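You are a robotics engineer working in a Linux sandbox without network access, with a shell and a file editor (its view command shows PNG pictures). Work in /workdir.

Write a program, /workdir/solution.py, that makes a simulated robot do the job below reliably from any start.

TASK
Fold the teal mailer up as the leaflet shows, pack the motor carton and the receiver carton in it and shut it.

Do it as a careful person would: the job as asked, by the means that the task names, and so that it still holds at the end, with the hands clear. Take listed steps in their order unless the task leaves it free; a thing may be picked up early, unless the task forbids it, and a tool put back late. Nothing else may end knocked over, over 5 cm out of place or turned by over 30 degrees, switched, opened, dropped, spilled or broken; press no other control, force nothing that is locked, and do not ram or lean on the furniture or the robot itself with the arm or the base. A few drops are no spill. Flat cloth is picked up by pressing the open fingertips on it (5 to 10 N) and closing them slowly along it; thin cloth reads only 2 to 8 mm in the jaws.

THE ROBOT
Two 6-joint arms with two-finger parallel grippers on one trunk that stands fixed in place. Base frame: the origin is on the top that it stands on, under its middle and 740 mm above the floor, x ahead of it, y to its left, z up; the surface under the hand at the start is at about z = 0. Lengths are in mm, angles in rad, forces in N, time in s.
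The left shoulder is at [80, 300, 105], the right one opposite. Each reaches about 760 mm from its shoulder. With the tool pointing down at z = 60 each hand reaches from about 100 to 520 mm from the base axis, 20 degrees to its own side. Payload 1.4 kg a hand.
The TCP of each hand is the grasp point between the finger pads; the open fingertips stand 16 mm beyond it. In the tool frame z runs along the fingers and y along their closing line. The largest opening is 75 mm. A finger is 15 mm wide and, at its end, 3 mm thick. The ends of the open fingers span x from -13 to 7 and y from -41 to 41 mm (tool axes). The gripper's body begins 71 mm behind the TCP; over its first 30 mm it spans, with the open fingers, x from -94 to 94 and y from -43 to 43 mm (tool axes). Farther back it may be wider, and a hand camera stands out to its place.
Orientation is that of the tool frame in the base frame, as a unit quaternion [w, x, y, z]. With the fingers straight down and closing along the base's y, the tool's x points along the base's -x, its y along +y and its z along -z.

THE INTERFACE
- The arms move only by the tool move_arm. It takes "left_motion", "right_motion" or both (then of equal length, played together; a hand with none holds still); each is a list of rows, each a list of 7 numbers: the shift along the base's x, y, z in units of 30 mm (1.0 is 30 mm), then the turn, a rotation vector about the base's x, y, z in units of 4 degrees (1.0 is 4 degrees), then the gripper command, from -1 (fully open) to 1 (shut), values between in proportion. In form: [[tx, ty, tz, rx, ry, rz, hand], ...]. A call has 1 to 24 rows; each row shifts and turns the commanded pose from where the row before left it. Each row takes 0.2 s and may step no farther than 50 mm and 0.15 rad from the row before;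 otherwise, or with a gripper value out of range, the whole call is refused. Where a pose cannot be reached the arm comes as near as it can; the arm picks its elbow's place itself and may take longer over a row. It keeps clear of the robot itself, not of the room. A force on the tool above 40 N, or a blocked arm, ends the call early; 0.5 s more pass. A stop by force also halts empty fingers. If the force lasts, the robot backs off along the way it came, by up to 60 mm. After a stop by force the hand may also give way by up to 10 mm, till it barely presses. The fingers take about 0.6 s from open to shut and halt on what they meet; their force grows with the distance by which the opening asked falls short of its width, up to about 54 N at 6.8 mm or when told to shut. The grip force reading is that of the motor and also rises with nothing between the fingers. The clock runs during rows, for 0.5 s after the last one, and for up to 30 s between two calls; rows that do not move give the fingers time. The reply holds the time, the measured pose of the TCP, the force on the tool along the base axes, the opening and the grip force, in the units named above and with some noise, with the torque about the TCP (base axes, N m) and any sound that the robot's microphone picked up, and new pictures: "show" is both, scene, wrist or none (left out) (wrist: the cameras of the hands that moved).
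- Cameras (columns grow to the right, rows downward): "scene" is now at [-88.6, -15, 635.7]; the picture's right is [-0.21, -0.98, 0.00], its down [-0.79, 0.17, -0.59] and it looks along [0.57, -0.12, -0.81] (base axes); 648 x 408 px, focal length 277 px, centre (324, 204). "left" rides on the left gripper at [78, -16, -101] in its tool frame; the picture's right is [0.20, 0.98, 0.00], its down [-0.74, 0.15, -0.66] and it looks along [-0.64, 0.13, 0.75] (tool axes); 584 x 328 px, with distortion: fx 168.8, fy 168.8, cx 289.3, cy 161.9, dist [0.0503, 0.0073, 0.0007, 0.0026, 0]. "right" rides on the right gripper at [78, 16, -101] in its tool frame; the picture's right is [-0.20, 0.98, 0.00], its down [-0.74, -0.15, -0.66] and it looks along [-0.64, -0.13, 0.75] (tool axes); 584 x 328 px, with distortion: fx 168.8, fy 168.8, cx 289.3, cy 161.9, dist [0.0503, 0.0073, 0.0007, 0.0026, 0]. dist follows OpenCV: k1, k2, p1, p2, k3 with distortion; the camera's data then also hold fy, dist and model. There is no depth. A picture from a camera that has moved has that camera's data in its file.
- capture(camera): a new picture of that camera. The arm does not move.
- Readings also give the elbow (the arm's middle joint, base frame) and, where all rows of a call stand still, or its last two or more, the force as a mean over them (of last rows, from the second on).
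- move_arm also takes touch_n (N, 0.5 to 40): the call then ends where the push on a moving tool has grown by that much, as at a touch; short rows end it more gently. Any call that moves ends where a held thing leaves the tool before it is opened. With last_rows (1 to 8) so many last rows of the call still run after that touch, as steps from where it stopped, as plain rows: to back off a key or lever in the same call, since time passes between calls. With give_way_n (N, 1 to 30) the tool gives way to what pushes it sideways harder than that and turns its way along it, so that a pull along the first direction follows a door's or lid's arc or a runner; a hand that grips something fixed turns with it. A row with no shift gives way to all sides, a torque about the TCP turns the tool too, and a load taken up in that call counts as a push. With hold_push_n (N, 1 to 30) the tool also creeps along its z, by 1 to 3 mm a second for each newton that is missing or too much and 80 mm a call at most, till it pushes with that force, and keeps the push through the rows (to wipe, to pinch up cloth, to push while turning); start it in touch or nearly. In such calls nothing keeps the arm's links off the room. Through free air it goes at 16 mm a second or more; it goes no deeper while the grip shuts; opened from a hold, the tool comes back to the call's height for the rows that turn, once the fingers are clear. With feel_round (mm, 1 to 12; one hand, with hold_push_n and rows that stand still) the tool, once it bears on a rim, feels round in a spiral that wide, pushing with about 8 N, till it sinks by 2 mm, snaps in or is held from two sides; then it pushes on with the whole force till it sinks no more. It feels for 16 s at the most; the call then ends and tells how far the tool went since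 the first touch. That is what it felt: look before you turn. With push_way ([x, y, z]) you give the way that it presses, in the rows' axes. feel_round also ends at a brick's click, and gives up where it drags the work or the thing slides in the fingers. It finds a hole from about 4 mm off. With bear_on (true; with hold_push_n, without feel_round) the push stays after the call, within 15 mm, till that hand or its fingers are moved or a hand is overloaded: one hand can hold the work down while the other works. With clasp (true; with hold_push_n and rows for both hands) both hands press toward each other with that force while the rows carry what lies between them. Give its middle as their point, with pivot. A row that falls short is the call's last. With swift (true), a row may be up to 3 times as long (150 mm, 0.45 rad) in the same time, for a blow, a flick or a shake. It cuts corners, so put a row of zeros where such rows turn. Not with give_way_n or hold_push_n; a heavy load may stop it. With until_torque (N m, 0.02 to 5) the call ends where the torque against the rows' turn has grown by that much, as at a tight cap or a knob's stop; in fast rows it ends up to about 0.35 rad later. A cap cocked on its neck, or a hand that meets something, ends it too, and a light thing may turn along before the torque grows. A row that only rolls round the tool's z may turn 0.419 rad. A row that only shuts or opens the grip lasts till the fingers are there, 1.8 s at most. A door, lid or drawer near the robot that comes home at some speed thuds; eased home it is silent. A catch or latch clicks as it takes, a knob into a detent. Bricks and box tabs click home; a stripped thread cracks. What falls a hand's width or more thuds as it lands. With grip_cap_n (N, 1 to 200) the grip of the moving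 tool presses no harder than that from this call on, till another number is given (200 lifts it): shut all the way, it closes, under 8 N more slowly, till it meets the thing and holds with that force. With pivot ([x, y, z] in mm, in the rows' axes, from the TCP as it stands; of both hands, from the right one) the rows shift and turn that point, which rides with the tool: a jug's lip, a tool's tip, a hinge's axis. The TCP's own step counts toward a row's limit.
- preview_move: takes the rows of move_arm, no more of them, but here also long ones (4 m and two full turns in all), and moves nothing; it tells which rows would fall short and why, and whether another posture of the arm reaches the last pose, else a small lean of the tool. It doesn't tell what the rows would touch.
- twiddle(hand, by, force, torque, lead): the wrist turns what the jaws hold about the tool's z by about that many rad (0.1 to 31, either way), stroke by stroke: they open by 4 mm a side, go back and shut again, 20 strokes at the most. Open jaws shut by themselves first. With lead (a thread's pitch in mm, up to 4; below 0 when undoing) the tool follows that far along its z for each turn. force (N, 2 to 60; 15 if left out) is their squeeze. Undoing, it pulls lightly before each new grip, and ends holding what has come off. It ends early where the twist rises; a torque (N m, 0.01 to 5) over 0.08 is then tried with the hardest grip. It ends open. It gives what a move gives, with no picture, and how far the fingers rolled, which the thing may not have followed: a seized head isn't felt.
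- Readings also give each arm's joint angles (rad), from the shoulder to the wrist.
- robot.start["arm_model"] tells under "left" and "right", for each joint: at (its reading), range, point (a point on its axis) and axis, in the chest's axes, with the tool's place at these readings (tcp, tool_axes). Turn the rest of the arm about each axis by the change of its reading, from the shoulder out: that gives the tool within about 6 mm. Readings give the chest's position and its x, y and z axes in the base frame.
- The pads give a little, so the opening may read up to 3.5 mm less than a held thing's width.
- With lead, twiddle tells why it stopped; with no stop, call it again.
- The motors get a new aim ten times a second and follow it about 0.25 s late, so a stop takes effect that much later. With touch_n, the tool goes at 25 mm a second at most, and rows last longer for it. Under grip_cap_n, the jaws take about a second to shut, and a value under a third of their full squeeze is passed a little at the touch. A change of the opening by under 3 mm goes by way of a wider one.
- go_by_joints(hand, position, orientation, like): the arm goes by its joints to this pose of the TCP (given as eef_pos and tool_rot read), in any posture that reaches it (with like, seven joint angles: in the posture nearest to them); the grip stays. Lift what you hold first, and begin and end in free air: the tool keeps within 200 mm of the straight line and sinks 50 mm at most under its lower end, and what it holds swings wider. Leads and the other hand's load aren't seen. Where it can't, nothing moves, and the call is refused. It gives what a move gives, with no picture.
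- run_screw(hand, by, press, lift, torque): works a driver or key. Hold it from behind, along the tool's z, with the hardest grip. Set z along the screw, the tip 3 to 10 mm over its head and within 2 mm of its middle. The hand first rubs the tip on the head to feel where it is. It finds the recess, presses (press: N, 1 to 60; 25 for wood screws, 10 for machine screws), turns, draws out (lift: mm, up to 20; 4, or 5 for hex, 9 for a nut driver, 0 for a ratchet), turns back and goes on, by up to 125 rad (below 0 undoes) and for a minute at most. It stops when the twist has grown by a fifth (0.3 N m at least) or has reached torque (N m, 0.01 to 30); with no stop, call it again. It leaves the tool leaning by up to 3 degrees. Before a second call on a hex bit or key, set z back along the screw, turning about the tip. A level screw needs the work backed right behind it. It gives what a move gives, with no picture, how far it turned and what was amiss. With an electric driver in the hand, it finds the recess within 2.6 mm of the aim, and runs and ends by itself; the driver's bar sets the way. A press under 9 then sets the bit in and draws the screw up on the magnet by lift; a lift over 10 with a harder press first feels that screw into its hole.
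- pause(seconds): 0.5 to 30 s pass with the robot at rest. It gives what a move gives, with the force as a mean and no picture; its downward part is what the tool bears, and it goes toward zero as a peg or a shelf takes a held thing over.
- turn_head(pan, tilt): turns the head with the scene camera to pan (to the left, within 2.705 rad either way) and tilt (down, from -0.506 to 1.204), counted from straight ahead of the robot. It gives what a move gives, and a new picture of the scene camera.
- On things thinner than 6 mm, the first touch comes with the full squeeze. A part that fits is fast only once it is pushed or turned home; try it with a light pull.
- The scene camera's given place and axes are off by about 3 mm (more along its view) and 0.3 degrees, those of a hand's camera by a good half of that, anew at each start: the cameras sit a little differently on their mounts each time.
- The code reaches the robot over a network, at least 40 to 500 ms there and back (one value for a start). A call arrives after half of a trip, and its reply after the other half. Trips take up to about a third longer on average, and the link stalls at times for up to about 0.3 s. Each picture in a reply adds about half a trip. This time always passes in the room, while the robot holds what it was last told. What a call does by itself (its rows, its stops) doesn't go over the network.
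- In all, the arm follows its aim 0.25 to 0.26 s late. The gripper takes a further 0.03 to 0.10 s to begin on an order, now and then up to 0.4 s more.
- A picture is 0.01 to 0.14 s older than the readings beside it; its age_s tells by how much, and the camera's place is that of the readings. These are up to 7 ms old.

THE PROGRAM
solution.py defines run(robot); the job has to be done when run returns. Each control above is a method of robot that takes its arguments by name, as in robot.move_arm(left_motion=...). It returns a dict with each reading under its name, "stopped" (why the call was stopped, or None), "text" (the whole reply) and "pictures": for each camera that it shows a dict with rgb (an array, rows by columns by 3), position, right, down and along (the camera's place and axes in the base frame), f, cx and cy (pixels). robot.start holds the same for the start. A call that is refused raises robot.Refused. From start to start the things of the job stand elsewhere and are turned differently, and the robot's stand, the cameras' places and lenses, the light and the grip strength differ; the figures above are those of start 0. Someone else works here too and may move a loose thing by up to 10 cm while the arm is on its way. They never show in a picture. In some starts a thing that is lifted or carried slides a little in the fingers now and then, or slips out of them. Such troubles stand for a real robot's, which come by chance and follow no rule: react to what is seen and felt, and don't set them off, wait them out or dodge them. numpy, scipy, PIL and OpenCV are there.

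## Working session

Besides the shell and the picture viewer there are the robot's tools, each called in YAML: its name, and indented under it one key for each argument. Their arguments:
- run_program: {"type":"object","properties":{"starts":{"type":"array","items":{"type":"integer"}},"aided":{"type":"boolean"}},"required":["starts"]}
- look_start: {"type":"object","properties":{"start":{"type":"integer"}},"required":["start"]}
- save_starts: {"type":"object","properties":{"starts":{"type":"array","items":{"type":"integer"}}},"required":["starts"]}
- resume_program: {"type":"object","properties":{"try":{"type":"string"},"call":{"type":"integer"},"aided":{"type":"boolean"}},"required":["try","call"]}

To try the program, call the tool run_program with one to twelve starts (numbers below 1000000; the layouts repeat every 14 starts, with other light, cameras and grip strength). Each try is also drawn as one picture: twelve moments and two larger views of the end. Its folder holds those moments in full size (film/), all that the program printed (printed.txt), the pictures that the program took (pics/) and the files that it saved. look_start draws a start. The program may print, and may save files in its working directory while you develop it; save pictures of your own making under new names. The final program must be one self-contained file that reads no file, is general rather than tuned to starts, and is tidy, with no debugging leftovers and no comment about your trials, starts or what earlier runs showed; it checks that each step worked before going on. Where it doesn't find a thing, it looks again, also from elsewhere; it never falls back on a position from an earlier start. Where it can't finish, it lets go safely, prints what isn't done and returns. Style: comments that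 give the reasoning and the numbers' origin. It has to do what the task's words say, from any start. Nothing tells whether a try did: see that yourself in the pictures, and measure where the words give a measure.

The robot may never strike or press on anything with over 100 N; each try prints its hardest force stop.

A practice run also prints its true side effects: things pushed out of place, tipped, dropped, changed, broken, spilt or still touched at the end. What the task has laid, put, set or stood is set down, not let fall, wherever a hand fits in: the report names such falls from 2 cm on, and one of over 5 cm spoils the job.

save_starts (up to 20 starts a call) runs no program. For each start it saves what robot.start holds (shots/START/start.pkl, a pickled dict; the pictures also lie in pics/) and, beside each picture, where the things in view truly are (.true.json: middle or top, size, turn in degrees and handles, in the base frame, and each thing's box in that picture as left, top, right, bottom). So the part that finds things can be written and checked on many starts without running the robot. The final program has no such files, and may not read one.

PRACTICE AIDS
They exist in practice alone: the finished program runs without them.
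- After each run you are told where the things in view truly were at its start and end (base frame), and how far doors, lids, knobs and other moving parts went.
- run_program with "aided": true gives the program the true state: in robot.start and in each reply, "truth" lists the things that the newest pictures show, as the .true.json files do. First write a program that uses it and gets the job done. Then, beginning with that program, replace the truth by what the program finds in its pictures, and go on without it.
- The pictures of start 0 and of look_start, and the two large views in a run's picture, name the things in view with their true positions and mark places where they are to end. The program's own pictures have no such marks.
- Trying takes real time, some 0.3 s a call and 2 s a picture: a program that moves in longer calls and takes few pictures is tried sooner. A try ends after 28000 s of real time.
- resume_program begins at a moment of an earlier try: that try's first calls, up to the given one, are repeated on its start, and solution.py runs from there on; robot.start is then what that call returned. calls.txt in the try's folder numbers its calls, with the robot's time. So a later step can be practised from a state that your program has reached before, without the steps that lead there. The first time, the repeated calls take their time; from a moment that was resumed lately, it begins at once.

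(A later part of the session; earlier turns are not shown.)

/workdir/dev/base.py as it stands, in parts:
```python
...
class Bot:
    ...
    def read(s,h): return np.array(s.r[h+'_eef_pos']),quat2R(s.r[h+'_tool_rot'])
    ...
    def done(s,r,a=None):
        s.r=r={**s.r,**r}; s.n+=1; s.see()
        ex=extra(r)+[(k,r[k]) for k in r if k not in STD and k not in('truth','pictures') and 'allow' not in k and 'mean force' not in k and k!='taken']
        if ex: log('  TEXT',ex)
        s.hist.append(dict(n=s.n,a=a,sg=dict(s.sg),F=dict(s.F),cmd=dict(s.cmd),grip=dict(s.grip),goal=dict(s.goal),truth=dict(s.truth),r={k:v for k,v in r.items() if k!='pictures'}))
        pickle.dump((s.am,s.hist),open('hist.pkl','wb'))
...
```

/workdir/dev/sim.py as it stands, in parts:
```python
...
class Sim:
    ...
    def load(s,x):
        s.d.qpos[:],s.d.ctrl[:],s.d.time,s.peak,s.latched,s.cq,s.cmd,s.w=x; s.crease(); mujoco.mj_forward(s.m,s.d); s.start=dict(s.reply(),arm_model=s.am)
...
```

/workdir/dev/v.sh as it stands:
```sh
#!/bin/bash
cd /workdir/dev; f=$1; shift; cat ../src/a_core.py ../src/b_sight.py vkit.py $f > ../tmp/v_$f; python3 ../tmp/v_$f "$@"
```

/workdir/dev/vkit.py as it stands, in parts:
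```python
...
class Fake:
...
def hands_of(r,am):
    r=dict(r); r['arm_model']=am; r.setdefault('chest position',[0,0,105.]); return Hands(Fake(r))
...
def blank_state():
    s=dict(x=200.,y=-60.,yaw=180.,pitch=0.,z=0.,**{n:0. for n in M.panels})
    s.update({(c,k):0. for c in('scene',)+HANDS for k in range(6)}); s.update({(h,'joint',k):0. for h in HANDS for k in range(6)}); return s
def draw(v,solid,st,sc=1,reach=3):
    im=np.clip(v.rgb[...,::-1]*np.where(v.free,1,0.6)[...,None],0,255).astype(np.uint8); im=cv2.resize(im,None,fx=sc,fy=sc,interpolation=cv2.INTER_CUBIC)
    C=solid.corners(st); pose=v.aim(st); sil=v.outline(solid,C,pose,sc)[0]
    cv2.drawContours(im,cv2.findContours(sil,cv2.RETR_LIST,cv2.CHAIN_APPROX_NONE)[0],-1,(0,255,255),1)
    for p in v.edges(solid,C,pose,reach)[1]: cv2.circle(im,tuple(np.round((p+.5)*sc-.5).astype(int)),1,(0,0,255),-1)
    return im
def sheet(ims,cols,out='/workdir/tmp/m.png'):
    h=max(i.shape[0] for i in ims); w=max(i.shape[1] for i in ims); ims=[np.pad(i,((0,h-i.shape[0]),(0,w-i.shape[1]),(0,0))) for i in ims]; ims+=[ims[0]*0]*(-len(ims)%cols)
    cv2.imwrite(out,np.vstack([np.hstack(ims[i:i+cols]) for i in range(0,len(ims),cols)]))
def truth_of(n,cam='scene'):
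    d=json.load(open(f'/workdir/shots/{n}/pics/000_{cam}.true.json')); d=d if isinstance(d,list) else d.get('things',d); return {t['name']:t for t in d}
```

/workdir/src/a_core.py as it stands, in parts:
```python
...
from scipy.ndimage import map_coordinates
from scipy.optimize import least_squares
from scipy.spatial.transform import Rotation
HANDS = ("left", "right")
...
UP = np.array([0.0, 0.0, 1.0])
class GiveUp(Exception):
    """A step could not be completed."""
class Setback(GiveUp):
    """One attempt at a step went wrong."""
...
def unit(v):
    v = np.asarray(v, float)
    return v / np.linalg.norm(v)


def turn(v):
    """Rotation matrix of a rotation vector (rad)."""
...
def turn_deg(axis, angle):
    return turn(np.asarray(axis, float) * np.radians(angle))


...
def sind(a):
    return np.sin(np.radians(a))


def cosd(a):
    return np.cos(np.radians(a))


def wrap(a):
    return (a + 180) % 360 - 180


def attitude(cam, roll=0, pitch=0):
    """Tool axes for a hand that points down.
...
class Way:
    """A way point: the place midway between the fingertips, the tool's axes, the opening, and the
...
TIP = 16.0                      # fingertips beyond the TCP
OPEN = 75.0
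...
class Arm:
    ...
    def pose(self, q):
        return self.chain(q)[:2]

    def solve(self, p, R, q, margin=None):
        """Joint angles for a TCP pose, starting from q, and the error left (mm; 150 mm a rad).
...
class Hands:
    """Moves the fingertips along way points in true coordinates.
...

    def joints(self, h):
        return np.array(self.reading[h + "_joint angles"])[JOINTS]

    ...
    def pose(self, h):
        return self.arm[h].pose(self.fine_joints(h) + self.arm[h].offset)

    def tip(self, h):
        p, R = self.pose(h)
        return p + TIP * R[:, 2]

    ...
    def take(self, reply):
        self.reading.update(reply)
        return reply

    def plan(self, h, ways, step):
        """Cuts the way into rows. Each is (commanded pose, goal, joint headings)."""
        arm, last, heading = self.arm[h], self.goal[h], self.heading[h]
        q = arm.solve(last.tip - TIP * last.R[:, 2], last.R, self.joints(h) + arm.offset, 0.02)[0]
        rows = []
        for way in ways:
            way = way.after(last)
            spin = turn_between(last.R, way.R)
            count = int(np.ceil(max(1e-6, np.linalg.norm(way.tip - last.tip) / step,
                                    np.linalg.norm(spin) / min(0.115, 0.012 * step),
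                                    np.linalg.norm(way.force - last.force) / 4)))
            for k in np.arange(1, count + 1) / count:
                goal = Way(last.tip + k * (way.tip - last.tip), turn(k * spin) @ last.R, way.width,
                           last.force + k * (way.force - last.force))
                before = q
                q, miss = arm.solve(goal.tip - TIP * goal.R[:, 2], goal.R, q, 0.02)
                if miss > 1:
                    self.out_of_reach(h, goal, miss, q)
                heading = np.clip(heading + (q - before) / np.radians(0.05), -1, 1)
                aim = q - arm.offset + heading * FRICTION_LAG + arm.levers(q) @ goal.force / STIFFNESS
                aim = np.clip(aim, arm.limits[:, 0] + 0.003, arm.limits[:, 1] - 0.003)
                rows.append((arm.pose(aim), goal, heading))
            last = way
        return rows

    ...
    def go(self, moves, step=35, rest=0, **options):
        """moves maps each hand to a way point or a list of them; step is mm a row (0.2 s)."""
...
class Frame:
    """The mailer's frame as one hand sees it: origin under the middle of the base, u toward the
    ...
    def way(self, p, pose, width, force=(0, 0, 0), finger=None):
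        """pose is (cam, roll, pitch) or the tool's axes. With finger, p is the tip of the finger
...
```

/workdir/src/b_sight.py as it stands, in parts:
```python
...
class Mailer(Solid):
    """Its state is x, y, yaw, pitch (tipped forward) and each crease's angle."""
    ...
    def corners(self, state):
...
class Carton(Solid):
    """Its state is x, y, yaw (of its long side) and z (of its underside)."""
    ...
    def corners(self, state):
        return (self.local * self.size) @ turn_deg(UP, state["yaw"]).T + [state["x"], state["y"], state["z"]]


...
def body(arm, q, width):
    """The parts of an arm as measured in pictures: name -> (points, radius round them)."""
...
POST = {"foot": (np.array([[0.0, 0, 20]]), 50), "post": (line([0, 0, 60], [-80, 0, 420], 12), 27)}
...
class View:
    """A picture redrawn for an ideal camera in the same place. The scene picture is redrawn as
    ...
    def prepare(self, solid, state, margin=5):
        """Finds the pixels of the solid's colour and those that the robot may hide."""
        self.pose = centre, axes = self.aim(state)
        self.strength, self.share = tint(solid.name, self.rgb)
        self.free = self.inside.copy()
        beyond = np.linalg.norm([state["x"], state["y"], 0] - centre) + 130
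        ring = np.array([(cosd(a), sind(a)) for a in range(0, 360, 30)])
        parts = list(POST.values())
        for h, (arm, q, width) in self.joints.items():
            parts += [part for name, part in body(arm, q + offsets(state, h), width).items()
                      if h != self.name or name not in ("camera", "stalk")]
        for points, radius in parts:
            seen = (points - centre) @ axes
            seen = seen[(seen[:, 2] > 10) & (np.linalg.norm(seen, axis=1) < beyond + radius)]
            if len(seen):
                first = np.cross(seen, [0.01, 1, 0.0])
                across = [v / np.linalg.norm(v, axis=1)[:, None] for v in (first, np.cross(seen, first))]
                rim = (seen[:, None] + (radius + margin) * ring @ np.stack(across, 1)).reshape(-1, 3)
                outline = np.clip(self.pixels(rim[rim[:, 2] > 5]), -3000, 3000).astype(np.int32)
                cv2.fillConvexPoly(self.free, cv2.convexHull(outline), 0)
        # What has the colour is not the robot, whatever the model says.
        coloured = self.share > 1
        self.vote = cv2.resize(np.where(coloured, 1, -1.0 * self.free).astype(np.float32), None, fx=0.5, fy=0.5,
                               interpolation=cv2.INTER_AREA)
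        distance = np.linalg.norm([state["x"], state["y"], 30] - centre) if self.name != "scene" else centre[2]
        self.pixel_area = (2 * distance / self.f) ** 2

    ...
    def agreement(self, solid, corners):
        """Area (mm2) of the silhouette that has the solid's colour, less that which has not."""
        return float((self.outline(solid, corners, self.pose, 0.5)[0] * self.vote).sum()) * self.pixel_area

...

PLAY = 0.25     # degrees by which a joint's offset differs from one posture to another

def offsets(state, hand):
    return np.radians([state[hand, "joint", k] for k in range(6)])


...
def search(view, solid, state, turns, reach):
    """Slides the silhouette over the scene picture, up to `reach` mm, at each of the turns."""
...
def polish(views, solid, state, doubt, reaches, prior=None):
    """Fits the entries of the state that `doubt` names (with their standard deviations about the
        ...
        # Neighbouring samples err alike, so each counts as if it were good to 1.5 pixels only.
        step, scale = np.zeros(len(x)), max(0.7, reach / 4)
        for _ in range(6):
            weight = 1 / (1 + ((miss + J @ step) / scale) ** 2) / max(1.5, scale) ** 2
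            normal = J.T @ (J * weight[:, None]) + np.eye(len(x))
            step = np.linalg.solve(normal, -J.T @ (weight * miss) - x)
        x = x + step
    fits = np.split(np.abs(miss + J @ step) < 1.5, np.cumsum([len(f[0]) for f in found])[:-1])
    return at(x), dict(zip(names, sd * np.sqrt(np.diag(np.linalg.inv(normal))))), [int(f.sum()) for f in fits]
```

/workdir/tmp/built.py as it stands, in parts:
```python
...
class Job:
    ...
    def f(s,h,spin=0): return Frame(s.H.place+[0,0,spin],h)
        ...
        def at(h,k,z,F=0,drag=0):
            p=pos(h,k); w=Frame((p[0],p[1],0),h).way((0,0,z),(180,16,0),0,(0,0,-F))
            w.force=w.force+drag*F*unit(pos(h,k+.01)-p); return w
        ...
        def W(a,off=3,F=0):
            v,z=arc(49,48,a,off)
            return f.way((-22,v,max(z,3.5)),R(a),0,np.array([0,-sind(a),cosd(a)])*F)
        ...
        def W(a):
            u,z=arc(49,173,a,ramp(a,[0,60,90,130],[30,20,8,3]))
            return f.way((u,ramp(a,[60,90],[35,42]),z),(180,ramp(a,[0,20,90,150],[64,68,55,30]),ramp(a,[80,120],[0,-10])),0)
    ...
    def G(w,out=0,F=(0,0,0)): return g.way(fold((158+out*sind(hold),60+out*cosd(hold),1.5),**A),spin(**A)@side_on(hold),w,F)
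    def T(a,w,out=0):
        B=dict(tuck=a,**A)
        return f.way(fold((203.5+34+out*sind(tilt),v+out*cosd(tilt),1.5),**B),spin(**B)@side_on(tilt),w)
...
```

```bash
cd /workdir && python3 - <<'E'
s=open('src/a_core.py').read()
s=s.replace('''    def plan(self, h, ways, step):
''','''    def route(self, h, way, start=None):
        """Way points that swing round the arm's first axis to `way`. The hand turns the way round
        that its last joint allows, and swings wide enough for its camera to pass the arm's foot."""
        foot = self.arm[h].points[0] * [1, 1, 0]

        def polar(way):
            x, y, z = way.tip - foot
            bearing = np.degrees(np.arctan2(y, x))
            R = turn_deg(UP, -bearing) @ way.R
            lean = unit(np.cross(R[:, 2], UP) + [1e-9, 0, 0]) * np.arccos(np.clip(-R[2, 2], -1, 1))
            back = -turn(-lean) @ R[:, 0]
            return np.array([bearing, np.hypot(x, y), z, np.degrees(np.arctan2(back[1], back[0])), *lean])

        first, last = polar(start or self.goal[h]), polar(way)
        wide = min(1, max(abs(last - first)[[0, 3]]) / 45)
        ways = []
        for k in np.linspace(0, 1, 9)[1:-1]:
            bearing, radius, z, twist, *lean = first + k * (last - first)
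            radius += max(0, 245 - radius) * wide * min(1, 1.5 * np.sin(np.pi * k))
            about = turn_deg(UP, bearing)
            ways.append(Way(foot + about @ [radius, 0, z], about @ turn(lean) @ attitude(180 + twist), way.width))
        return ways + [way]

    def plan(self, h, ways, step):
''')
open('src/a_core.py','w').write(s)
s=open('src/b_sight.py').read()
s=s.replace('PLAY = 0.25 ','PLAY = 0.15 ')
s=s.replace('''    return at(x), dict(zip(names, sd * np.sqrt(np.diag(np.linalg.inv(normal))))), [int(f.sum()) for f in fits]''',
'''    fitted = {name: value for name, value in at(x).items() if name not in play}
    return fitted, dict(zip(doubt, sd * np.sqrt(np.diag(np.linalg.inv(normal))))), [int(f.sum()) for f in fits]''')
open('src/b_sight.py','w').write(s)
E
cat > src/c_eyes.py <<'E'


CARTONS = {"receiver": Carton("receiver", (70, 46, 17)), "motor": Carton("motor", (62, 44, 20))}
# How far the cameras' mounts (mm, degrees) and the joints' readings (degrees) may be off.
ERRORS = {("scene", k): sd for k, sd in enumerate([3, 3, 5, 0.3, 0.3, 0.3])}
ERRORS.update({(h, k): sd for h in HANDS for k, sd in enumerate([1.7, 1.7, 2, 0.17, 0.17, 0.17])})
ERRORS.update({(h, "joint", k): sd for h in HANDS for k, sd in enumerate([1, 1, 1, 2.5, 2.5, 3])})


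class Eyes:
    """Keeps track of the mailer and finds the cartons."""

    def __init__(self, hands):
        self.hands, self.mailer = hands, Mailer()
        self.state = dict.fromkeys(["x", "y", "yaw", "pitch", *self.mailer.panels, *ERRORS], 0.0)

    def __getitem__(self, name):
        return self.state[name]

    def place(self):
        return np.array([self["x"], self["y"], wrap(self["yaw"])])

    def capture(self, camera):
        reply = self.hands.take(self.hands.robot.capture(camera=camera))
        return View(camera, reply["pictures"][camera], self.hands)

    def find_blank(self):
        """Looks for the flat blank all over the bench. Gives the view, or None."""
        view, state = self.capture("scene"), {**self.state, "x": 220, "y": -40}
        view.prepare(self.mailer, state, margin=12)
        state = search(view, self.mailer, state, range(0, 360, 6), 240)
        state, _, fits = polish([view], self.mailer, state, dict(x=50, y=50, yaw=20), (8, 5, 3, 3))
        if fits[0] < 90:
            return None
        self.state = state
        return view

    def calibrate(self, views):
        """Fits all errors to pictures of the flat blank. Tells whether both arms' pictures fit."""
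        for view in views:
            view.prepare(self.mailer, self.state)
        prior = {**self.state, **dict.fromkeys(ERRORS, 0.0)}
        state, _, fits = polish(views, self.mailer, self.state, dict(x=15, y=15, yaw=1.5, **{}) | ERRORS,
                                (30, 20, 14, 10, 6, 4, 3, 3), prior)
        if min(sum(n > 40 for n, view in zip(fits, views) if view.name == h) for h in HANDS) < 6:
            return False
        self.state = state
        for h in HANDS:
            self.hands.correct(h, offsets(state, h))
        return True

    def find_carton(self, name):
        """The carton's state from a new scene picture, or None."""
        carton, view = CARTONS[name], self.capture("scene")
        state = {**self.state, "x": 250, "y": 0, "z": 0}
        view.prepare(carton, state)
        coloured = (view.share > 1) & (view.strength > 6) & (view.inside > 0)
        # The floor's wood has the motor carton's colour; rows that show much of it are off the bench.
        floor = np.flatnonzero(coloured.sum(1) > 70)
        coloured[:floor.max(initial=-3) + 3] = False
        blobs = cv2.morphologyEx(coloured.astype(np.uint8), cv2.MORPH_CLOSE, np.ones((5, 5), np.uint8))
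        _, _, stats, middles = cv2.connectedComponentsWithStats(blobs)
        centre, axes = view.pose
        best = 0.45 * carton.size[0] * carton.size[1], None
        for area, middle in zip(stats[:, cv2.CC_STAT_AREA], middles):
            if 150 < area < 1800:
                ray = axes @ np.r_[(middle - view.middle) / view.f, 1]
                x, y, _ = centre + ray * (carton.size[2] / 2 - centre[2]) / ray[2]
                found = search(view, carton, {**state, "x": x, "y": y}, range(0, 180, 12), 20)
                found, _, fits = polish([view], carton, found, dict(x=10, y=10, yaw=15), (3, 2, 2))
                merit = view.agreement(carton, carton.corners(found))
                if merit > best[0] and fits[0] >= 18:
                    best = merit, found
        return best[1]

    def check_carton(self, name, state, h):
        """The carton's state as the hand's camera sees it, or None if it is not about there."""
        carton, view = CARTONS[name], self.capture(h)
        view.prepare(carton, state)
        found, _, fits = polish([view], carton, state, dict(x=8, y=8, yaw=8), (14, 8, 4, 3))
        return found if fits[0] >= 16 and view.agreement(carton, carton.corners(found)) > 500 else None
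E
python3 - <<'E'
s=open('/workdir/src/c_eyes.py').read()
s=s.replace("dict(x=15, y=15, yaw=1.5, **{}) | ERRORS","{'x': 15, 'y': 15, 'yaw': 1.5, **ERRORS}".replace("'",'"'))
open('/workdir/src/c_eyes.py','w').write(s)
s=open('/workdir/src/a_core.py').read()
s=s.replace('''    def joints(self, h):
''','''    def correct(self, h, offset):
        """Takes on new joint offsets; the hand stays where it is."""
        self.arm[h].offset = offset
        self.goal[h] = Way(self.tip(h), self.pose(h)[1], self.goal[h].width, np.zeros(3))

    def joints(self, h):
''')
open('/workdir/src/a_core.py','w').write(s)
E
cd dev; sed -i 's#../src/b_sight.py vkit.py#../src/b_sight.py ../src/c_eyes.py vkit.py#' v.sh
cat > v4.py <<'E'
ims=[]
for n in range(14):
    s=pickle.load(open(f'/workdir/shots/{n}/start.pkl','rb')); H=hands_of(s,s['arm_model']); H.robot.capture=lambda camera:s; E=Eyes(H); T=truth_of(n); t0=time.time()
    v=E.find_blank(); d=E.place()[:2]-T['teal mailer']['centre'][:2]; out=[]
    for name in CARTONS:
        c=E.find_carton(name); t=T[name+' carton']
        out.append(None if c is None else np.array([c['x']-t['centre'][0]-d[0],c['y']-t['centre'][1]-d[1],wrap(2*(c['yaw']-t['yaw']))/2]))
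    print(n,*out,round(time.time()-t0,2))
E
./v.sh v4.py
```

```text
0 [1.2 0.5 0.3] [0.3 0.5 2.2] 0.32
1 [0.4 0.9 0.3] [-0.1 -2.2 -0.5] 0.28
2 [ 0.   1.5 -0.8] [ 0.6 -1.7 -1.7] 0.31
3 [0.9 1.9 0.4] [ 2.1 -3.  -0.1] 0.27
4 [-0.5  2.4 -0. ] [  0.1 -11.9   1.1] 0.28
5 [-1.6 -2.4 -0.2] [ 1.4  0.3 -0.8] 0.28
6 [ 1.5  2.9 -0.7] [ 0.9 -1.7  1.7] 0.27
7 [ 1.4  1.1 -0.9] [-0.4 -1.1  0.1] 0.27
8 [0.2 1.1 1. ] [-1.5 -0.3 -0.6] 0.28
9 [ 0.5 -1.7  0.5] [-0.6  3.7  0.5] 0.27
10 [ 0.4 -0.8 -0.2] [-1.4 -1.3 -2.2] 0.27
11 [-0.9  0.5  0.8] [-0.1 -1.   1.3] 0.27
12 [-1.9 -0.3  0. ] [ 1.9  0.9 -0.7] 0.27
13 None [ 0.3  1.  -0.2] 0.3
```

```bash
cd /workdir/dev; cat > v5.py <<'E'
ims=[]
for n,name in ((13,'receiver'),(4,'motor'),(7,'receiver'),(0,'motor')):
    s=pickle.load(open(f'/workdir/shots/{n}/start.pkl','rb')); H=hands_of(s,s['arm_model']); v=View('scene',s['pictures']['scene'],H); t=truth_of(n)[name+' carton']
    st=dict(blank_state(),x=t['centre'][0],y=t['centre'][1],yaw=t['yaw']); C=CARTONS[name]; v.prepare(C,st); r,c=int((600-st['x'])/2),int((500-st['y'])/2)
    ims.append(draw(v,C,st,4)[4*r-160:4*r+160,4*c-160:4*c+160]); ims.append(cv2.resize(np.clip(np.dstack([v.share*100,v.strength*10,(v.share>1)*255]),0,255).astype(np.uint8)[r-40:r+40,c-40:c+40],None,fx=4,fy=4,interpolation=0))
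    print(v.rgb[r-8:r+9:4,c+7],v.strength[r-8:r+9:4,c+7])
sheet(ims,4)
E
./v.sh v5.py
```

```text
[[160.  155.  142.1]
 [128.  132.  140.3]
 [ 64.3  74.5  95.2]
 [ 97.3 107.3 127.1]
 [ 35.3  57.7  97.7]] [-12.9   8.3  20.8  19.8  40. ]
[[137.3  72.2  43.8]
 [164.9  87.   52.1]
 [154.2  79.1  45. ]
 [119.5  57.8  30.2]
 [ 61.   23.4   5.5]] [45.4 56.  54.5 44.2 28.6]
[[38.4 54.7 85.2]
 [41.7 57.1 87.4]
 [41.8 57.4 89.2]
 [43.4 59.3 92.4]
 [40.4 57.4 89.6]] [30.4 30.3 31.8 33.  32.3]
[[131.1 122.6 110.2]
 [129.4 125.6 115.3]
 [126.3 123.6 112.9]
 [127.4 123.4 113.6]
 [129.2 126.3 116.1]] [8.5 3.8 2.8 4.  2.9]
```

View /workdir/tmp/m.png

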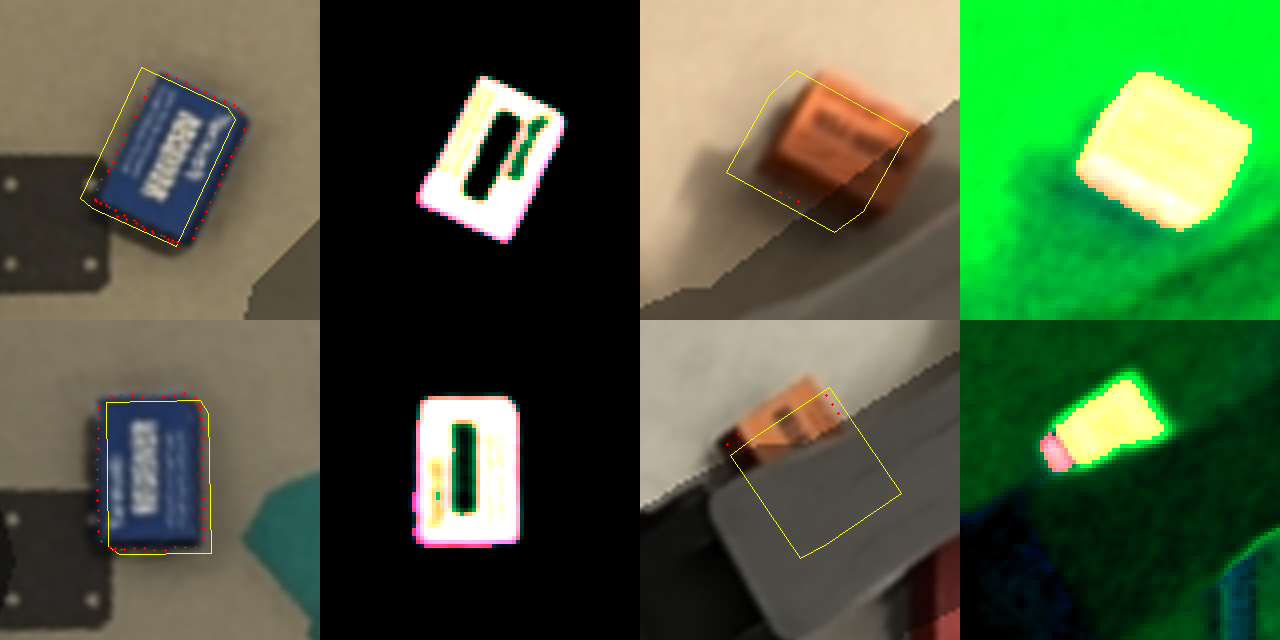

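```bash
cd /workdir && python3 - <<'E'
s=open('src/b_sight.py').read()
s=s.replace('''        # What has the colour is not the robot, whatever the model says.
        coloured = self.share > 1
        self.vote = cv2.resize(np.where(coloured, 1,''','''        # What has the colour is not the robot, whatever the model says. Print and slots are filled in.
        self.coloured = ((self.share > 1) & (self.strength > 3)).astype(np.uint8)
        cv2.drawContours(self.coloured, cv2.findContours(self.coloured, cv2.RETR_EXTERNAL, cv2.CHAIN_APPROX_SIMPLE)[0], -1, 1, -1)
        self.vote = cv2.resize(np.where(self.coloured, 1,''')
open('src/b_sight.py','w').write(s)
s=open('src/c_eyes.py').read()
s=s.replace('''        coloured = (view.share > 1) & (view.strength > 6) & (view.inside > 0)
''','')
s=s.replace('''        floor = np.flatnonzero(coloured.sum(1) > 70)
        coloured[:floor.max(initial=-3) + 3] = False
        blobs = cv2.morphologyEx(coloured.astype(np.uint8), cv2.MORPH_CLOSE, np.ones((5, 5), np.uint8))
        _, _, stats, middles = cv2.connectedComponentsWithStats(blobs)
''','''        floor = np.flatnonzero(view.coloured.sum(1) > 90)
        view.coloured[:floor.max(initial=-3) + 3] = 0
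        _, _, stats, middles = cv2.connectedComponentsWithStats(view.coloured)
''')
open('src/c_eyes.py','w').write(s)
E
cat > src/d_job.py <<'E'


# --------------------------------------------------------------------------- the job

# Places of the mailer (x, y, yaw). At HOME the lid points away from the robot.
HOME = (235, -20, 0)
WALL = 430              # y of the room's wall beside the left arm, at its nearest
# Where each hand keeps a carton out of the way of the folding, with the bearing of its camera.
SHELF = {"left": ((245, 295), 245), "right": ((235, -390), 215)}
# Postures for the calibration pictures, like those of the work: (u, v, z), (cam, roll, pitch).
SURVEY = [((20, 170, 110), (180, 20, 0)), ((50, 130, 70), (180, 55, 0)), ((20, 190, 75), (225, 35, 0)),
          ((-10, 140, 70), (160, 15, 30)), ((0, 120, 75), (95, 0, 30)), ((70, 150, 60), (110, -35, 35)),
          ((80, 135, 120), (150, 35, -12)), ((-20, 235, 110), (150, 20, 10))]


class Worker:
    """What all parts of the job share."""

    def __init__(self, robot):
        self.hands = Hands(robot)
        self.eyes = Eyes(self.hands)

    def until(self, what, done, attempt, tries=3):
        """Makes attempts, each told its number, until `done` says so."""
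        for n in range(tries):
            if done():
                return
            try:
                attempt(n)
            except Setback as trouble:
                print(f"{what}: {trouble}")
                self.recover()
        if not done():
            raise GiveUp(what)

    def recover(self):
        H = self.hands
        H.go({h: [Way(force=(0, 0, 0), width=OPEN), Way(H.goal[h].tip * [1, 1, 0] + [0, 0, 110])] for h in HANDS}, step=15)
        self.park()

    def parked(self, h):
        return Frame(HOME, h).way(*SURVEY[-1], 0)

    def park(self, *hands):
        self.hands.go({h: self.parked(h) for h in hands or HANDS})

    def room(self, h, ways):
        """The least gap (mm) that the arm leaves to the post, its own column and the room's wall on
        these way points. A degree short of a joint's limit counts as 4 mm."""
        arm, q = self.hands.arm[h], self.hands.joints(h)
        post, least = np.vstack([points for points, _ in POST.values()]), np.inf
        for way in ways:
            q, miss = arm.solve(way.tip - TIP * way.R[:, 2], way.R, q)
            parts = body(arm, q, OPEN)
            gaps = [4 * np.degrees(min((q - arm.limits[:, 0]).min(), (arm.limits[:, 1] - q).min())) - 10 * miss]
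            for name, (points, radius) in parts.items():
                gaps += [WALL - points[:, 1].max() - radius, cdist(points, post).min() - radius - POST["post"][1]]
                if name not in ("column", "upper arm", "elbow", "forearm"):
                    gaps += [cdist(points, parts[own][0]).min() - radius - parts[own][1] for own in ("column", "upper arm")]
            least = min(least, *gaps)
        return least

    def calibrate(self, attempt):
        """The joint readings are off by degrees. Both hands look at the flat blank from several
        postures, and all errors are fitted to those pictures and the scene's together."""
        H, eyes, views = self.hands, self.eyes, []
        if not eyes.find_blank():
            self.look_out(attempt + 1)
            if not eyes.find_blank():
                raise Setback("the mailer is not in sight")
        before = eyes.place()
        middle = (np.clip(before[0], 225, 250), -50, 0)
        for place, pose in SURVEY:
            H.go({h: Frame(middle, h).way(place, pose, 0) for h in HANDS}, rest=1, show="wrist")
            views += [View(h, H.reading["pictures"][h], H) for h in HANDS]
        views.append(eyes.find_blank())
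        if not views[-1] or np.abs(wrap(eyes.place() - before)).max() > 2.5:
            raise Setback("the mailer has moved")
        self.calibrated = eyes.calibrate(views)

    def look_out(self, n):
        """Takes the arms to one of three postures that hide different parts of the bench."""
        H, x, y = self.hands, *[(215, 215), (390, 290), (330, 130)][n % 3]
        H.go({h: H.route(h, Frame((0, 0, 0), h).way((x, y, 125), (180, 10, 0), 0)) for h in HANDS})

    def find(self, name):
        for n in range(4):
            if n:
                self.look_out(n)
            carton = self.eyes.find_carton(name)
            if carton:
                return carton
        raise Setback(f"the {name} carton is not in sight")

    def on_carton(self, place, cam, pitch, roll, height, width):
        """The fingertips 6 mm above a carton's underside, a little to the camera's side of its middle."""
        R = attitude(cam, roll, pitch)
        return Way([place[0] + 0.4 * pitch * cosd(cam), place[1] + 0.4 * pitch * sind(cam), height + 6], R, width)

    def choose_grasp(self, h, carton, pitches):
        """The grasp across the carton's short side that leaves the most room: room, cam, pitch."""
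        H, options = self.hands, []
        for cam in carton["yaw"] + np.array([0, 180]):
            for pitch in pitches:
                above, low = (self.on_carton((carton["x"], carton["y"]), cam, pitch, 0, z, OPEN) for z in (60, 0))
                room = self.room(h, H.route(h, above) + [low])
                options.append((min(room, 25) - 0.05 * abs(pitch - 10), cam, pitch))
        return max(options)
E
sed -i 's/^from scipy.optimize import least_squares/from scipy.spatial.distance import cdist/' src/a_core.py
cd dev; sed -i 's#../src/c_eyes.py vkit.py#../src/c_eyes.py ../src/d_job.py vkit.py#' v.sh; ./v.sh v4.py | tail -2
cat > v6.py <<'E'
s=pickle.load(open('/workdir/shots/6/start.pkl','rb')); W=Worker(Fake(s)); H=W.hands
for h in HANDS:
    H.goal[h]=W.parked(h)
    print(h,[[round(W.room(h,[W.parked(h),Frame((x,-50,0),h).way(p,a,0)])) for p,a in SURVEY] for x in (225,250)])
for n in range(14):
    T=truth_of(n); out=[]
    for name,h in(('receiver','left'),('motor','right')):
        t=T[name+' carton']; c=dict(x=t['centre'][0],y=t['centre'][1],yaw=t['yaw'])
        out+=[t['centre'][:2],np.array(W.choose_grasp(h,c,(-20,-10,0,10,20,30))),np.array(W.choose_grasp(h,c,(20,)))]
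    print(n,*out)
for h in HANDS:
    for p in (SHELF[h][0],):
        print(h,[(cam,[round(W.room(h,H.route(h,W.on_carton(p,cam,pitch,0,0,75)))) for pitch in(-10,0,20)]) for cam in range(60,300,20)])
E
./v.sh v6.py
```

```text
12 [-1.9 -0.3  0. ] [ 1.9  0.9 -0.7] 0.26
13 [ 1.  -0.7 -1.1] [ 0.3  1.  -0.2] 0.26
left [[28, 28, 4, -17, 28, -5, -31, 28], [28, 28, 18, 0, 28, 11, -53, 28]]
right [[31, 31, 31, -16, 31, 31, -46, 24], [31, 31, 31, -7, 31, 31, -62, 31]]
0 [247.0, 138.0] [ 25. 101.  10.] [ 24.5 101.   20. ] [164.0, -414.0] [ 25. 214.  10.] [ 24.5 214.   20. ]
1 [197.0, 214.0] [ 24.  97. -10.] [ 5.6 97.  20. ] [257.0, -393.0] [ 25. 126.  10.] [ 24.5 126.   20. ]
2 [6.0, 126.0] [ -5.2 112.   10. ] [-36.9 112.   20. ] [224.0, -439.0] [25. 61. 10.] [24.5 61.  20. ]
3 [257.0, 241.0] [25. 74. 10.] [24.5 74.  20. ] [293.0, -361.0] [  25. -180.   10.] [  21.5 -180.    20. ]
4 [308.0, 159.0] [ 25. 217.  10.] [ 24.5 217.   20. ] [251.0, -448.0] [25. 61. 10.] [24.5 61.  20. ]
5 [253.0, 306.0] [ 25. 289.  10.] [  5.7 289.   20. ] [268.0, -310.0] [  24.5 -176.     0. ] [ -11.6 -176.    20. ]
6 [250.0, 218.0] [ 25. 176.  10.] [ 11.2 176.   20. ] [277.0, -357.0] [ 25. 127.  10.] [ 24.5 127.   20. ]
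7 [101.0, 179.0] [ 23.5 181.  -20. ] [-24.7   1.   20. ] [264.0, -241.0] [  24.5 -136.     0. ] [  13.6 -136.    20. ]
8 [1.0, 131.0] [-8.2 98.  10. ] [-46.5  98.   20. ] [228.0, -418.0] [ 24.5 145.    0. ] [-10.9 145.   20. ]
9 [170.0, 207.0] [ 24. 178. -10.] [-52.2 178.   20. ] [221.0, -440.0] [25. 30. 10.] [  24.5 -150.    20. ]
10 [222.0, 181.0] [  25. -170.   10.] [  -1. -170.   20.] [203.0, -392.0] [ 25. 244.  10.] [ 24.5 244.   20. ]
11 [37.0, 153.0] [ 23.5 164.  -20. ] [-17.4 344.   20. ] [250.0, -351.0] [ 25. 125.  10.] [ 24.5 125.   20. ]
12 [193.0, 229.0] [ 23.5 131.  -20. ] [-40.2 131.   20. ] [210.0, -409.0] [  25. -162.   10.] [  24.5 -162.    20. ]
13 [89.0, 165.0] [ 24. 155. -10.] [-70.1 155.   20. ] [192.0, -415.0] [ 25. 223.  10.] [ 24.5 223.   20. ]
left [(60, [23, 28, -38]), (80, [40, 23, -22]), (100, [47, 29, -16]), (120, [48, 45, 5]), (140, [42, 26, 18]), (160, [34, 7, -24]), (180, [38, 10, -27]), (200, [39, 32, 13]), (220, [15, 39, 39]), (240, [-3, 29, 39]), (260, [-11, 24, 43]), (280, [-14, 24, 27])]
right [(60, [48, 49, 49]), (80, [49, 49, 49]), (100, [50, 50, 50]), (120, [51, 51, 46]), (140, [52, 32, 2]), (160, [46, 18, -22]), (180, [47, 25, 2]), (200, [56, 48, 46]), (220, [59, 59, 58]), (240, [61, 61, 61]), (260, [61, 62, 7]), (280, [49, 10, -69])]
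```

```bash
cd /workdir/dev; cat >> vkit.py <<'E'
def why(W,h,ways):
    arm,q=W.hands.arm[h],W.hands.joints(h); post=np.vstack([p for p,_ in POST.values()]); G={}
    for i,way in enumerate(ways):
        q,miss=arm.solve(way.tip-TIP*way.R[:,2],way.R,q); parts=body(arm,q,OPEN); m=np.degrees(np.minimum(q-arm.limits[:,0],arm.limits[:,1]-q))
        g={f'J{m.argmin()+1}':4*m.min()-10*miss}
        for n,(p,r) in parts.items():
            g[f'{n}/wall']=WALL-p[:,1].max()-r; g[f'{n}/post']=cdist(p,post).min()-r-27
            if n not in("column","upper arm","elbow","forearm"):
                for o in("column","upper arm"): g[f'{n}/{o}']=cdist(p,parts[o][0]).min()-r-parts[o][1]
        for k,v in g.items(): G[k]=min(G.get(k,(999,0)),(round(v),i))
    return sorted(G.items(),key=lambda x:x[1])[:3]
E
cat > v6.py <<'E'
s=pickle.load(open('/workdir/shots/6/start.pkl','rb')); W=Worker(Fake(s)); H=W.hands
for h in HANDS: H.goal[h]=W.parked(h)
for p,a in SURVEY: print(p,a,why(W,'left',[W.parked('left'),Frame((235,-50,0),'left').way(p,a,0)])[:2])
for n in (2,8):
    t=truth_of(n)['receiver carton']; o=[]
    for h in HANDS:
      o=[]
      for cam in t['yaw']+np.array([0,90,180,270]):
        for pitch in range(-30,31,10):
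            for roll in (-15,0,15):
                ws=H.route(h,W.on_carton(t['centre'],cam,pitch,roll,60,75))+[W.on_carton(t['centre'],cam,pitch,roll,0,75)]
                w=why(W,h,ws); o.append((w[0][1][0],int(cam),pitch,roll,w))
      for x in sorted(o)[::-1][:7]: print(n,h,x)
E
./v.sh v6.py
```

```text
(20, 170, 110) (180, 20, 0) [('camera/upper arm', (28, 0)), ('camera/column', (33, 0))]
(50, 130, 70) (180, 55, 0) [('camera/upper arm', (28, 0)), ('camera/column', (33, 0))]
(20, 190, 75) (225, 35, 0) [('elbow/wall', (10, 1)), ('camera/upper arm', (28, 0))]
(-10, 140, 70) (160, 15, 30) [('elbow/wall', (-10, 1)), ('upper arm/wall', (26, 1))]
(0, 120, 75) (95, 0, 30) [('camera/upper arm', (28, 0)), ('camera/column', (33, 0))]
(70, 150, 60) (110, -35, 35) [('elbow/wall', (1, 1)), ('camera/upper arm', (28, 0))]
(80, 135, 120) (150, 35, -12) [('J4', (-39, 1)), ('camera/upper arm', (28, 0))]
(-20, 235, 110) (150, 20, 10) [('camera/upper arm', (28, 0)), ('camera/column', (33, 0))]
2 left (34, 202, -30, -15, [("('finger', 1)/column", (34, 7)), ('elbow/wall', (36, 7)), ('camera/post', (38, 8))])
2 left (21, 22, 30, 15, [("('finger', 1)/post", (21, 8)), ('elbow/wall', (24, 7)), ('rail/post', (29, 8))])
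2 left (18, 202, -20, -15, [('camera/post', (18, 8)), ('elbow/wall', (26, 7)), ("('finger', 1)/column", (35, 7))])
2 left (12, 112, 0, 15, [("('finger', -1)/post", (12, 8)), ('elbow/wall', (13, 7)), ('rail/post', (18, 8))])
2 left (11, 22, 20, 15, [("('finger', 1)/post", (11, 8)), ('rail/post', (15, 6)), ("('finger', -1)/post", (19, 5))])
2 left (-5, 202, -10, -15, [('camera/post', (-5, 6)), ('stalk/post', (13, 6)), ('elbow/wall', (29, 7))])
2 left (-5, 112, 10, 0, [('wrist/post', (-5, 8)), ('elbow/wall', (-4, 7)), ("('finger', -1)/post", (10, 6))])
2 right (45, 202, -20, -15, [('camera/post', (45, 8)), ('camera/upper arm', (56, 0)), ('stalk/post', (59, 8))])
2 right (37, 202, -30, -15, [('J4', (37, 7)), ('camera/upper arm', (56, 0)), ('camera/post', (61, 8))])
2 right (32, 202, 0, 0, [('camera/post', (32, 6)), ('J4', (32, 7)), ('forearm/post', (44, 8))])
2 right (29, 202, -10, -15, [('camera/post', (29, 6)), ('stalk/post', (46, 6)), ("('finger', -1)/post", (52, 8))])
2 right (25, -68, 10, -15, [('camera/post', (25, 8)), ('stalk/post', (43, 8)), ('forearm/post', (45, 8))])
2 right (20, 202, 10, 0, [('forearm/post', (20, 8)), ('camera/post', (22, 6)), ('stalk/post', (36, 6))])
2 right (20, -68, 20, -15, [('camera/post', (20, 8)), ('stalk/post', (37, 8)), ('rail/post', (45, 8))])
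8 left (32, 188, -30, -15, [('camera/post', (32, 8)), ("('finger', -1)/post", (33, 6)), ('stalk/post', (49, 8))])
8 left (15, 188, -30, 0, [('elbow/wall', (15, 7)), ("('finger', -1)/post", (35, 6)), ('rail/column', (46, 7))])
8 left (14, 368, 30, 15, [("('finger', 1)/post", (14, 6)), ('rail/post', (23, 6)), ("('finger', -1)/post", (30, 5))])
8 left (13, 188, -20, -15, [('camera/post', (13, 6)), ("('finger', -1)/post", (29, 6)), ('stalk/post', (30, 6))])
8 left (7, 98, 0, 15, [("('finger', -1)/post", (7, 6)), ('rail/post', (10, 8)), ('camera/column', (10, 8))])
8 left (-4, 368, 20, 15, [("('finger', 1)/post", (-4, 6)), ('rail/post', (1, 6)), ('wrist/post', (5, 8))])
8 left (-4, 188, -10, -15, [('camera/post', (-4, 6)), ('stalk/post', (12, 6)), ("('finger', -1)/post", (26, 6))])
8 right (55, 188, -30, -15, [('camera/upper arm', (55, 0)), ('camera/post', (61, 8)), ('J4', (62, 0))])
8 right (49, 188, -20, -15, [('camera/post', (49, 6)), ("('finger', -1)/post", (51, 8)), ('camera/upper arm', (55, 0))])
8 right (37, 188, 0, 0, [('J4', (37, 7)), ('forearm/post', (44, 8)), ('camera/post', (53, 6))])
8 right (33, 188, -10, 0, [('J4', (33, 7)), ('camera/upper arm', (56, 0)), ("('finger', -1)/post", (60, 8))])
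8 right (33, 188, -10, -15, [('camera/post', (33, 6)), ("('finger', -1)/post", (41, 8)), ('rail/post', (45, 8))])
8 right (26, 368, 20, 0, [('J4', (26, 7)), ('forearm/post', (34, 8)), ("('finger', 1)/post", (49, 6))])
8 right (25, 188, -20, 0, [('J4', (25, 7)), ('camera/upper arm', (56, 0)), ('elbow/post', (62, 8))])
```

```bash
cd /workdir/dev; cat > v6.py <<'E'
s=pickle.load(open('/workdir/shots/6/start.pkl','rb')); W=Worker(Fake(s)); H=W.hands
for h in HANDS: H.goal[h]=W.parked(h)
for n in (2,8):
    t=truth_of(n)['receiver carton']; o=[]
    for h in HANDS:
      o=[]
      for cam in t['yaw']+np.array([0,15,-15,28,-28,180,195,165,208,152]):
        for pitch in range(-30,31,10):
            for roll in (0,):
                ws=H.route(h,W.on_carton(t['centre'],cam,pitch,roll,60,75))+[W.on_carton(t['centre'],cam,pitch,roll,0,75)]
                w=why(W,h,ws); o.append((w[0][1][0],int(cam-t['yaw']),pitch,roll,w))
      for x in sorted(o)[::-1][:6]: print(n,h,x)
E
./v.sh v6.py
```

```text
2 left (25, 208, -10, 0, [("('finger', -1)/post", (25, 6)), ('rail/post', (32, 8)), ('wrist/post', (37, 8))])
2 left (25, 208, -20, 0, [("('finger', -1)/post", (25, 6)), ('rail/post', (29, 8)), ('wrist/post', (41, 8))])
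2 left (25, 208, -30, 0, [("('finger', -1)/post", (25, 6)), ('rail/post', (28, 8)), ('J4', (38, 7))])
2 left (7, 208, 0, 0, [('wrist/post', (7, 8)), ("('finger', -1)/post", (23, 8)), ('elbow/wall', (24, 7))])
2 left (7, 195, -20, 0, [("('finger', -1)/post", (7, 8)), ('rail/post', (11, 8)), ('wrist/post', (18, 8))])
2 left (6, 195, -30, 0, [("('finger', -1)/post", (6, 8)), ('rail/post', (7, 8)), ('neck/post', (26, 8))])
2 right (29, 28, 20, 0, [('forearm/post', (29, 8)), ('wrist/post', (32, 8)), ('rail/post', (37, 8))])
2 right (26, 28, 30, 0, [('wrist/post', (26, 8)), ("('finger', 1)/post", (28, 8)), ('rail/post', (32, 8))])
2 right (23, 15, 20, 0, [('wrist/post', (23, 8)), ('forearm/post', (24, 8)), ('camera/post', (30, 8))])
2 right (12, 15, 10, 0, [('forearm/post', (12, 8)), ('camera/post', (26, 8)), ('stalk/post', (42, 8))])
2 right (11, 28, 10, 0, [('forearm/post', (11, 8)), ('rail/post', (46, 8)), ("('finger', 1)/post", (46, 8))])
2 right (8, 15, 30, 0, [('wrist/post', (8, 8)), ('rail/post', (23, 8)), ("('finger', 1)/post", (24, 8))])
8 left (2, 28, -20, 0, [("('finger', -1)/post", (2, 8)), ('rail/post', (6, 8)), ('wrist/post', (12, 8))])
8 left (1, 28, -10, 0, [("('finger', -1)/post", (1, 8)), ('rail/post', (8, 8)), ('wrist/post', (12, 8))])
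8 left (0, 28, -30, 0, [("('finger', -1)/post", (0, 8)), ('rail/post', (6, 8)), ('neck/post', (22, 8))])
8 left (-6, 28, 10, 0, [('elbow/wall', (-6, 7)), ('wrist/post', (-3, 8)), ("('finger', -1)/post", (17, 5))])
8 left (-7, 15, 10, 0, [('elbow/wall', (-7, 7)), ('wrist/post', (-2, 8)), ("('finger', -1)/post", (6, 6))])
8 left (-8, 28, 0, 0, [('wrist/post', (-8, 8)), ("('finger', -1)/post", (8, 8)), ('rail/post', (13, 8))])
8 right (20, 208, 20, 0, [('forearm/post', (20, 8)), ('wrist/post', (24, 8)), ('camera/post', (24, 8))])
8 right (10, 208, 10, 0, [('forearm/post', (10, 8)), ('camera/post', (21, 8)), ('stalk/post', (38, 8))])
8 right (6, 208, 30, 0, [('wrist/post', (6, 8)), ('rail/post', (26, 8)), ('camera/post', (27, 8))])
8 right (-2, 195, 10, 0, [('camera/post', (-2, 8)), ('forearm/post', (11, 8)), ('stalk/post', (15, 8))])
8 right (-3, 208, 0, 0, [('J4', (-3, 7)), ('forearm/post', (-2, 8)), ('elbow/post', (9, 7))])
8 right (-3, 152, 0, 0, [('J4', (-3, 7)), ('camera/post', (7, 7)), ('elbow/post', (17, 7))])
```

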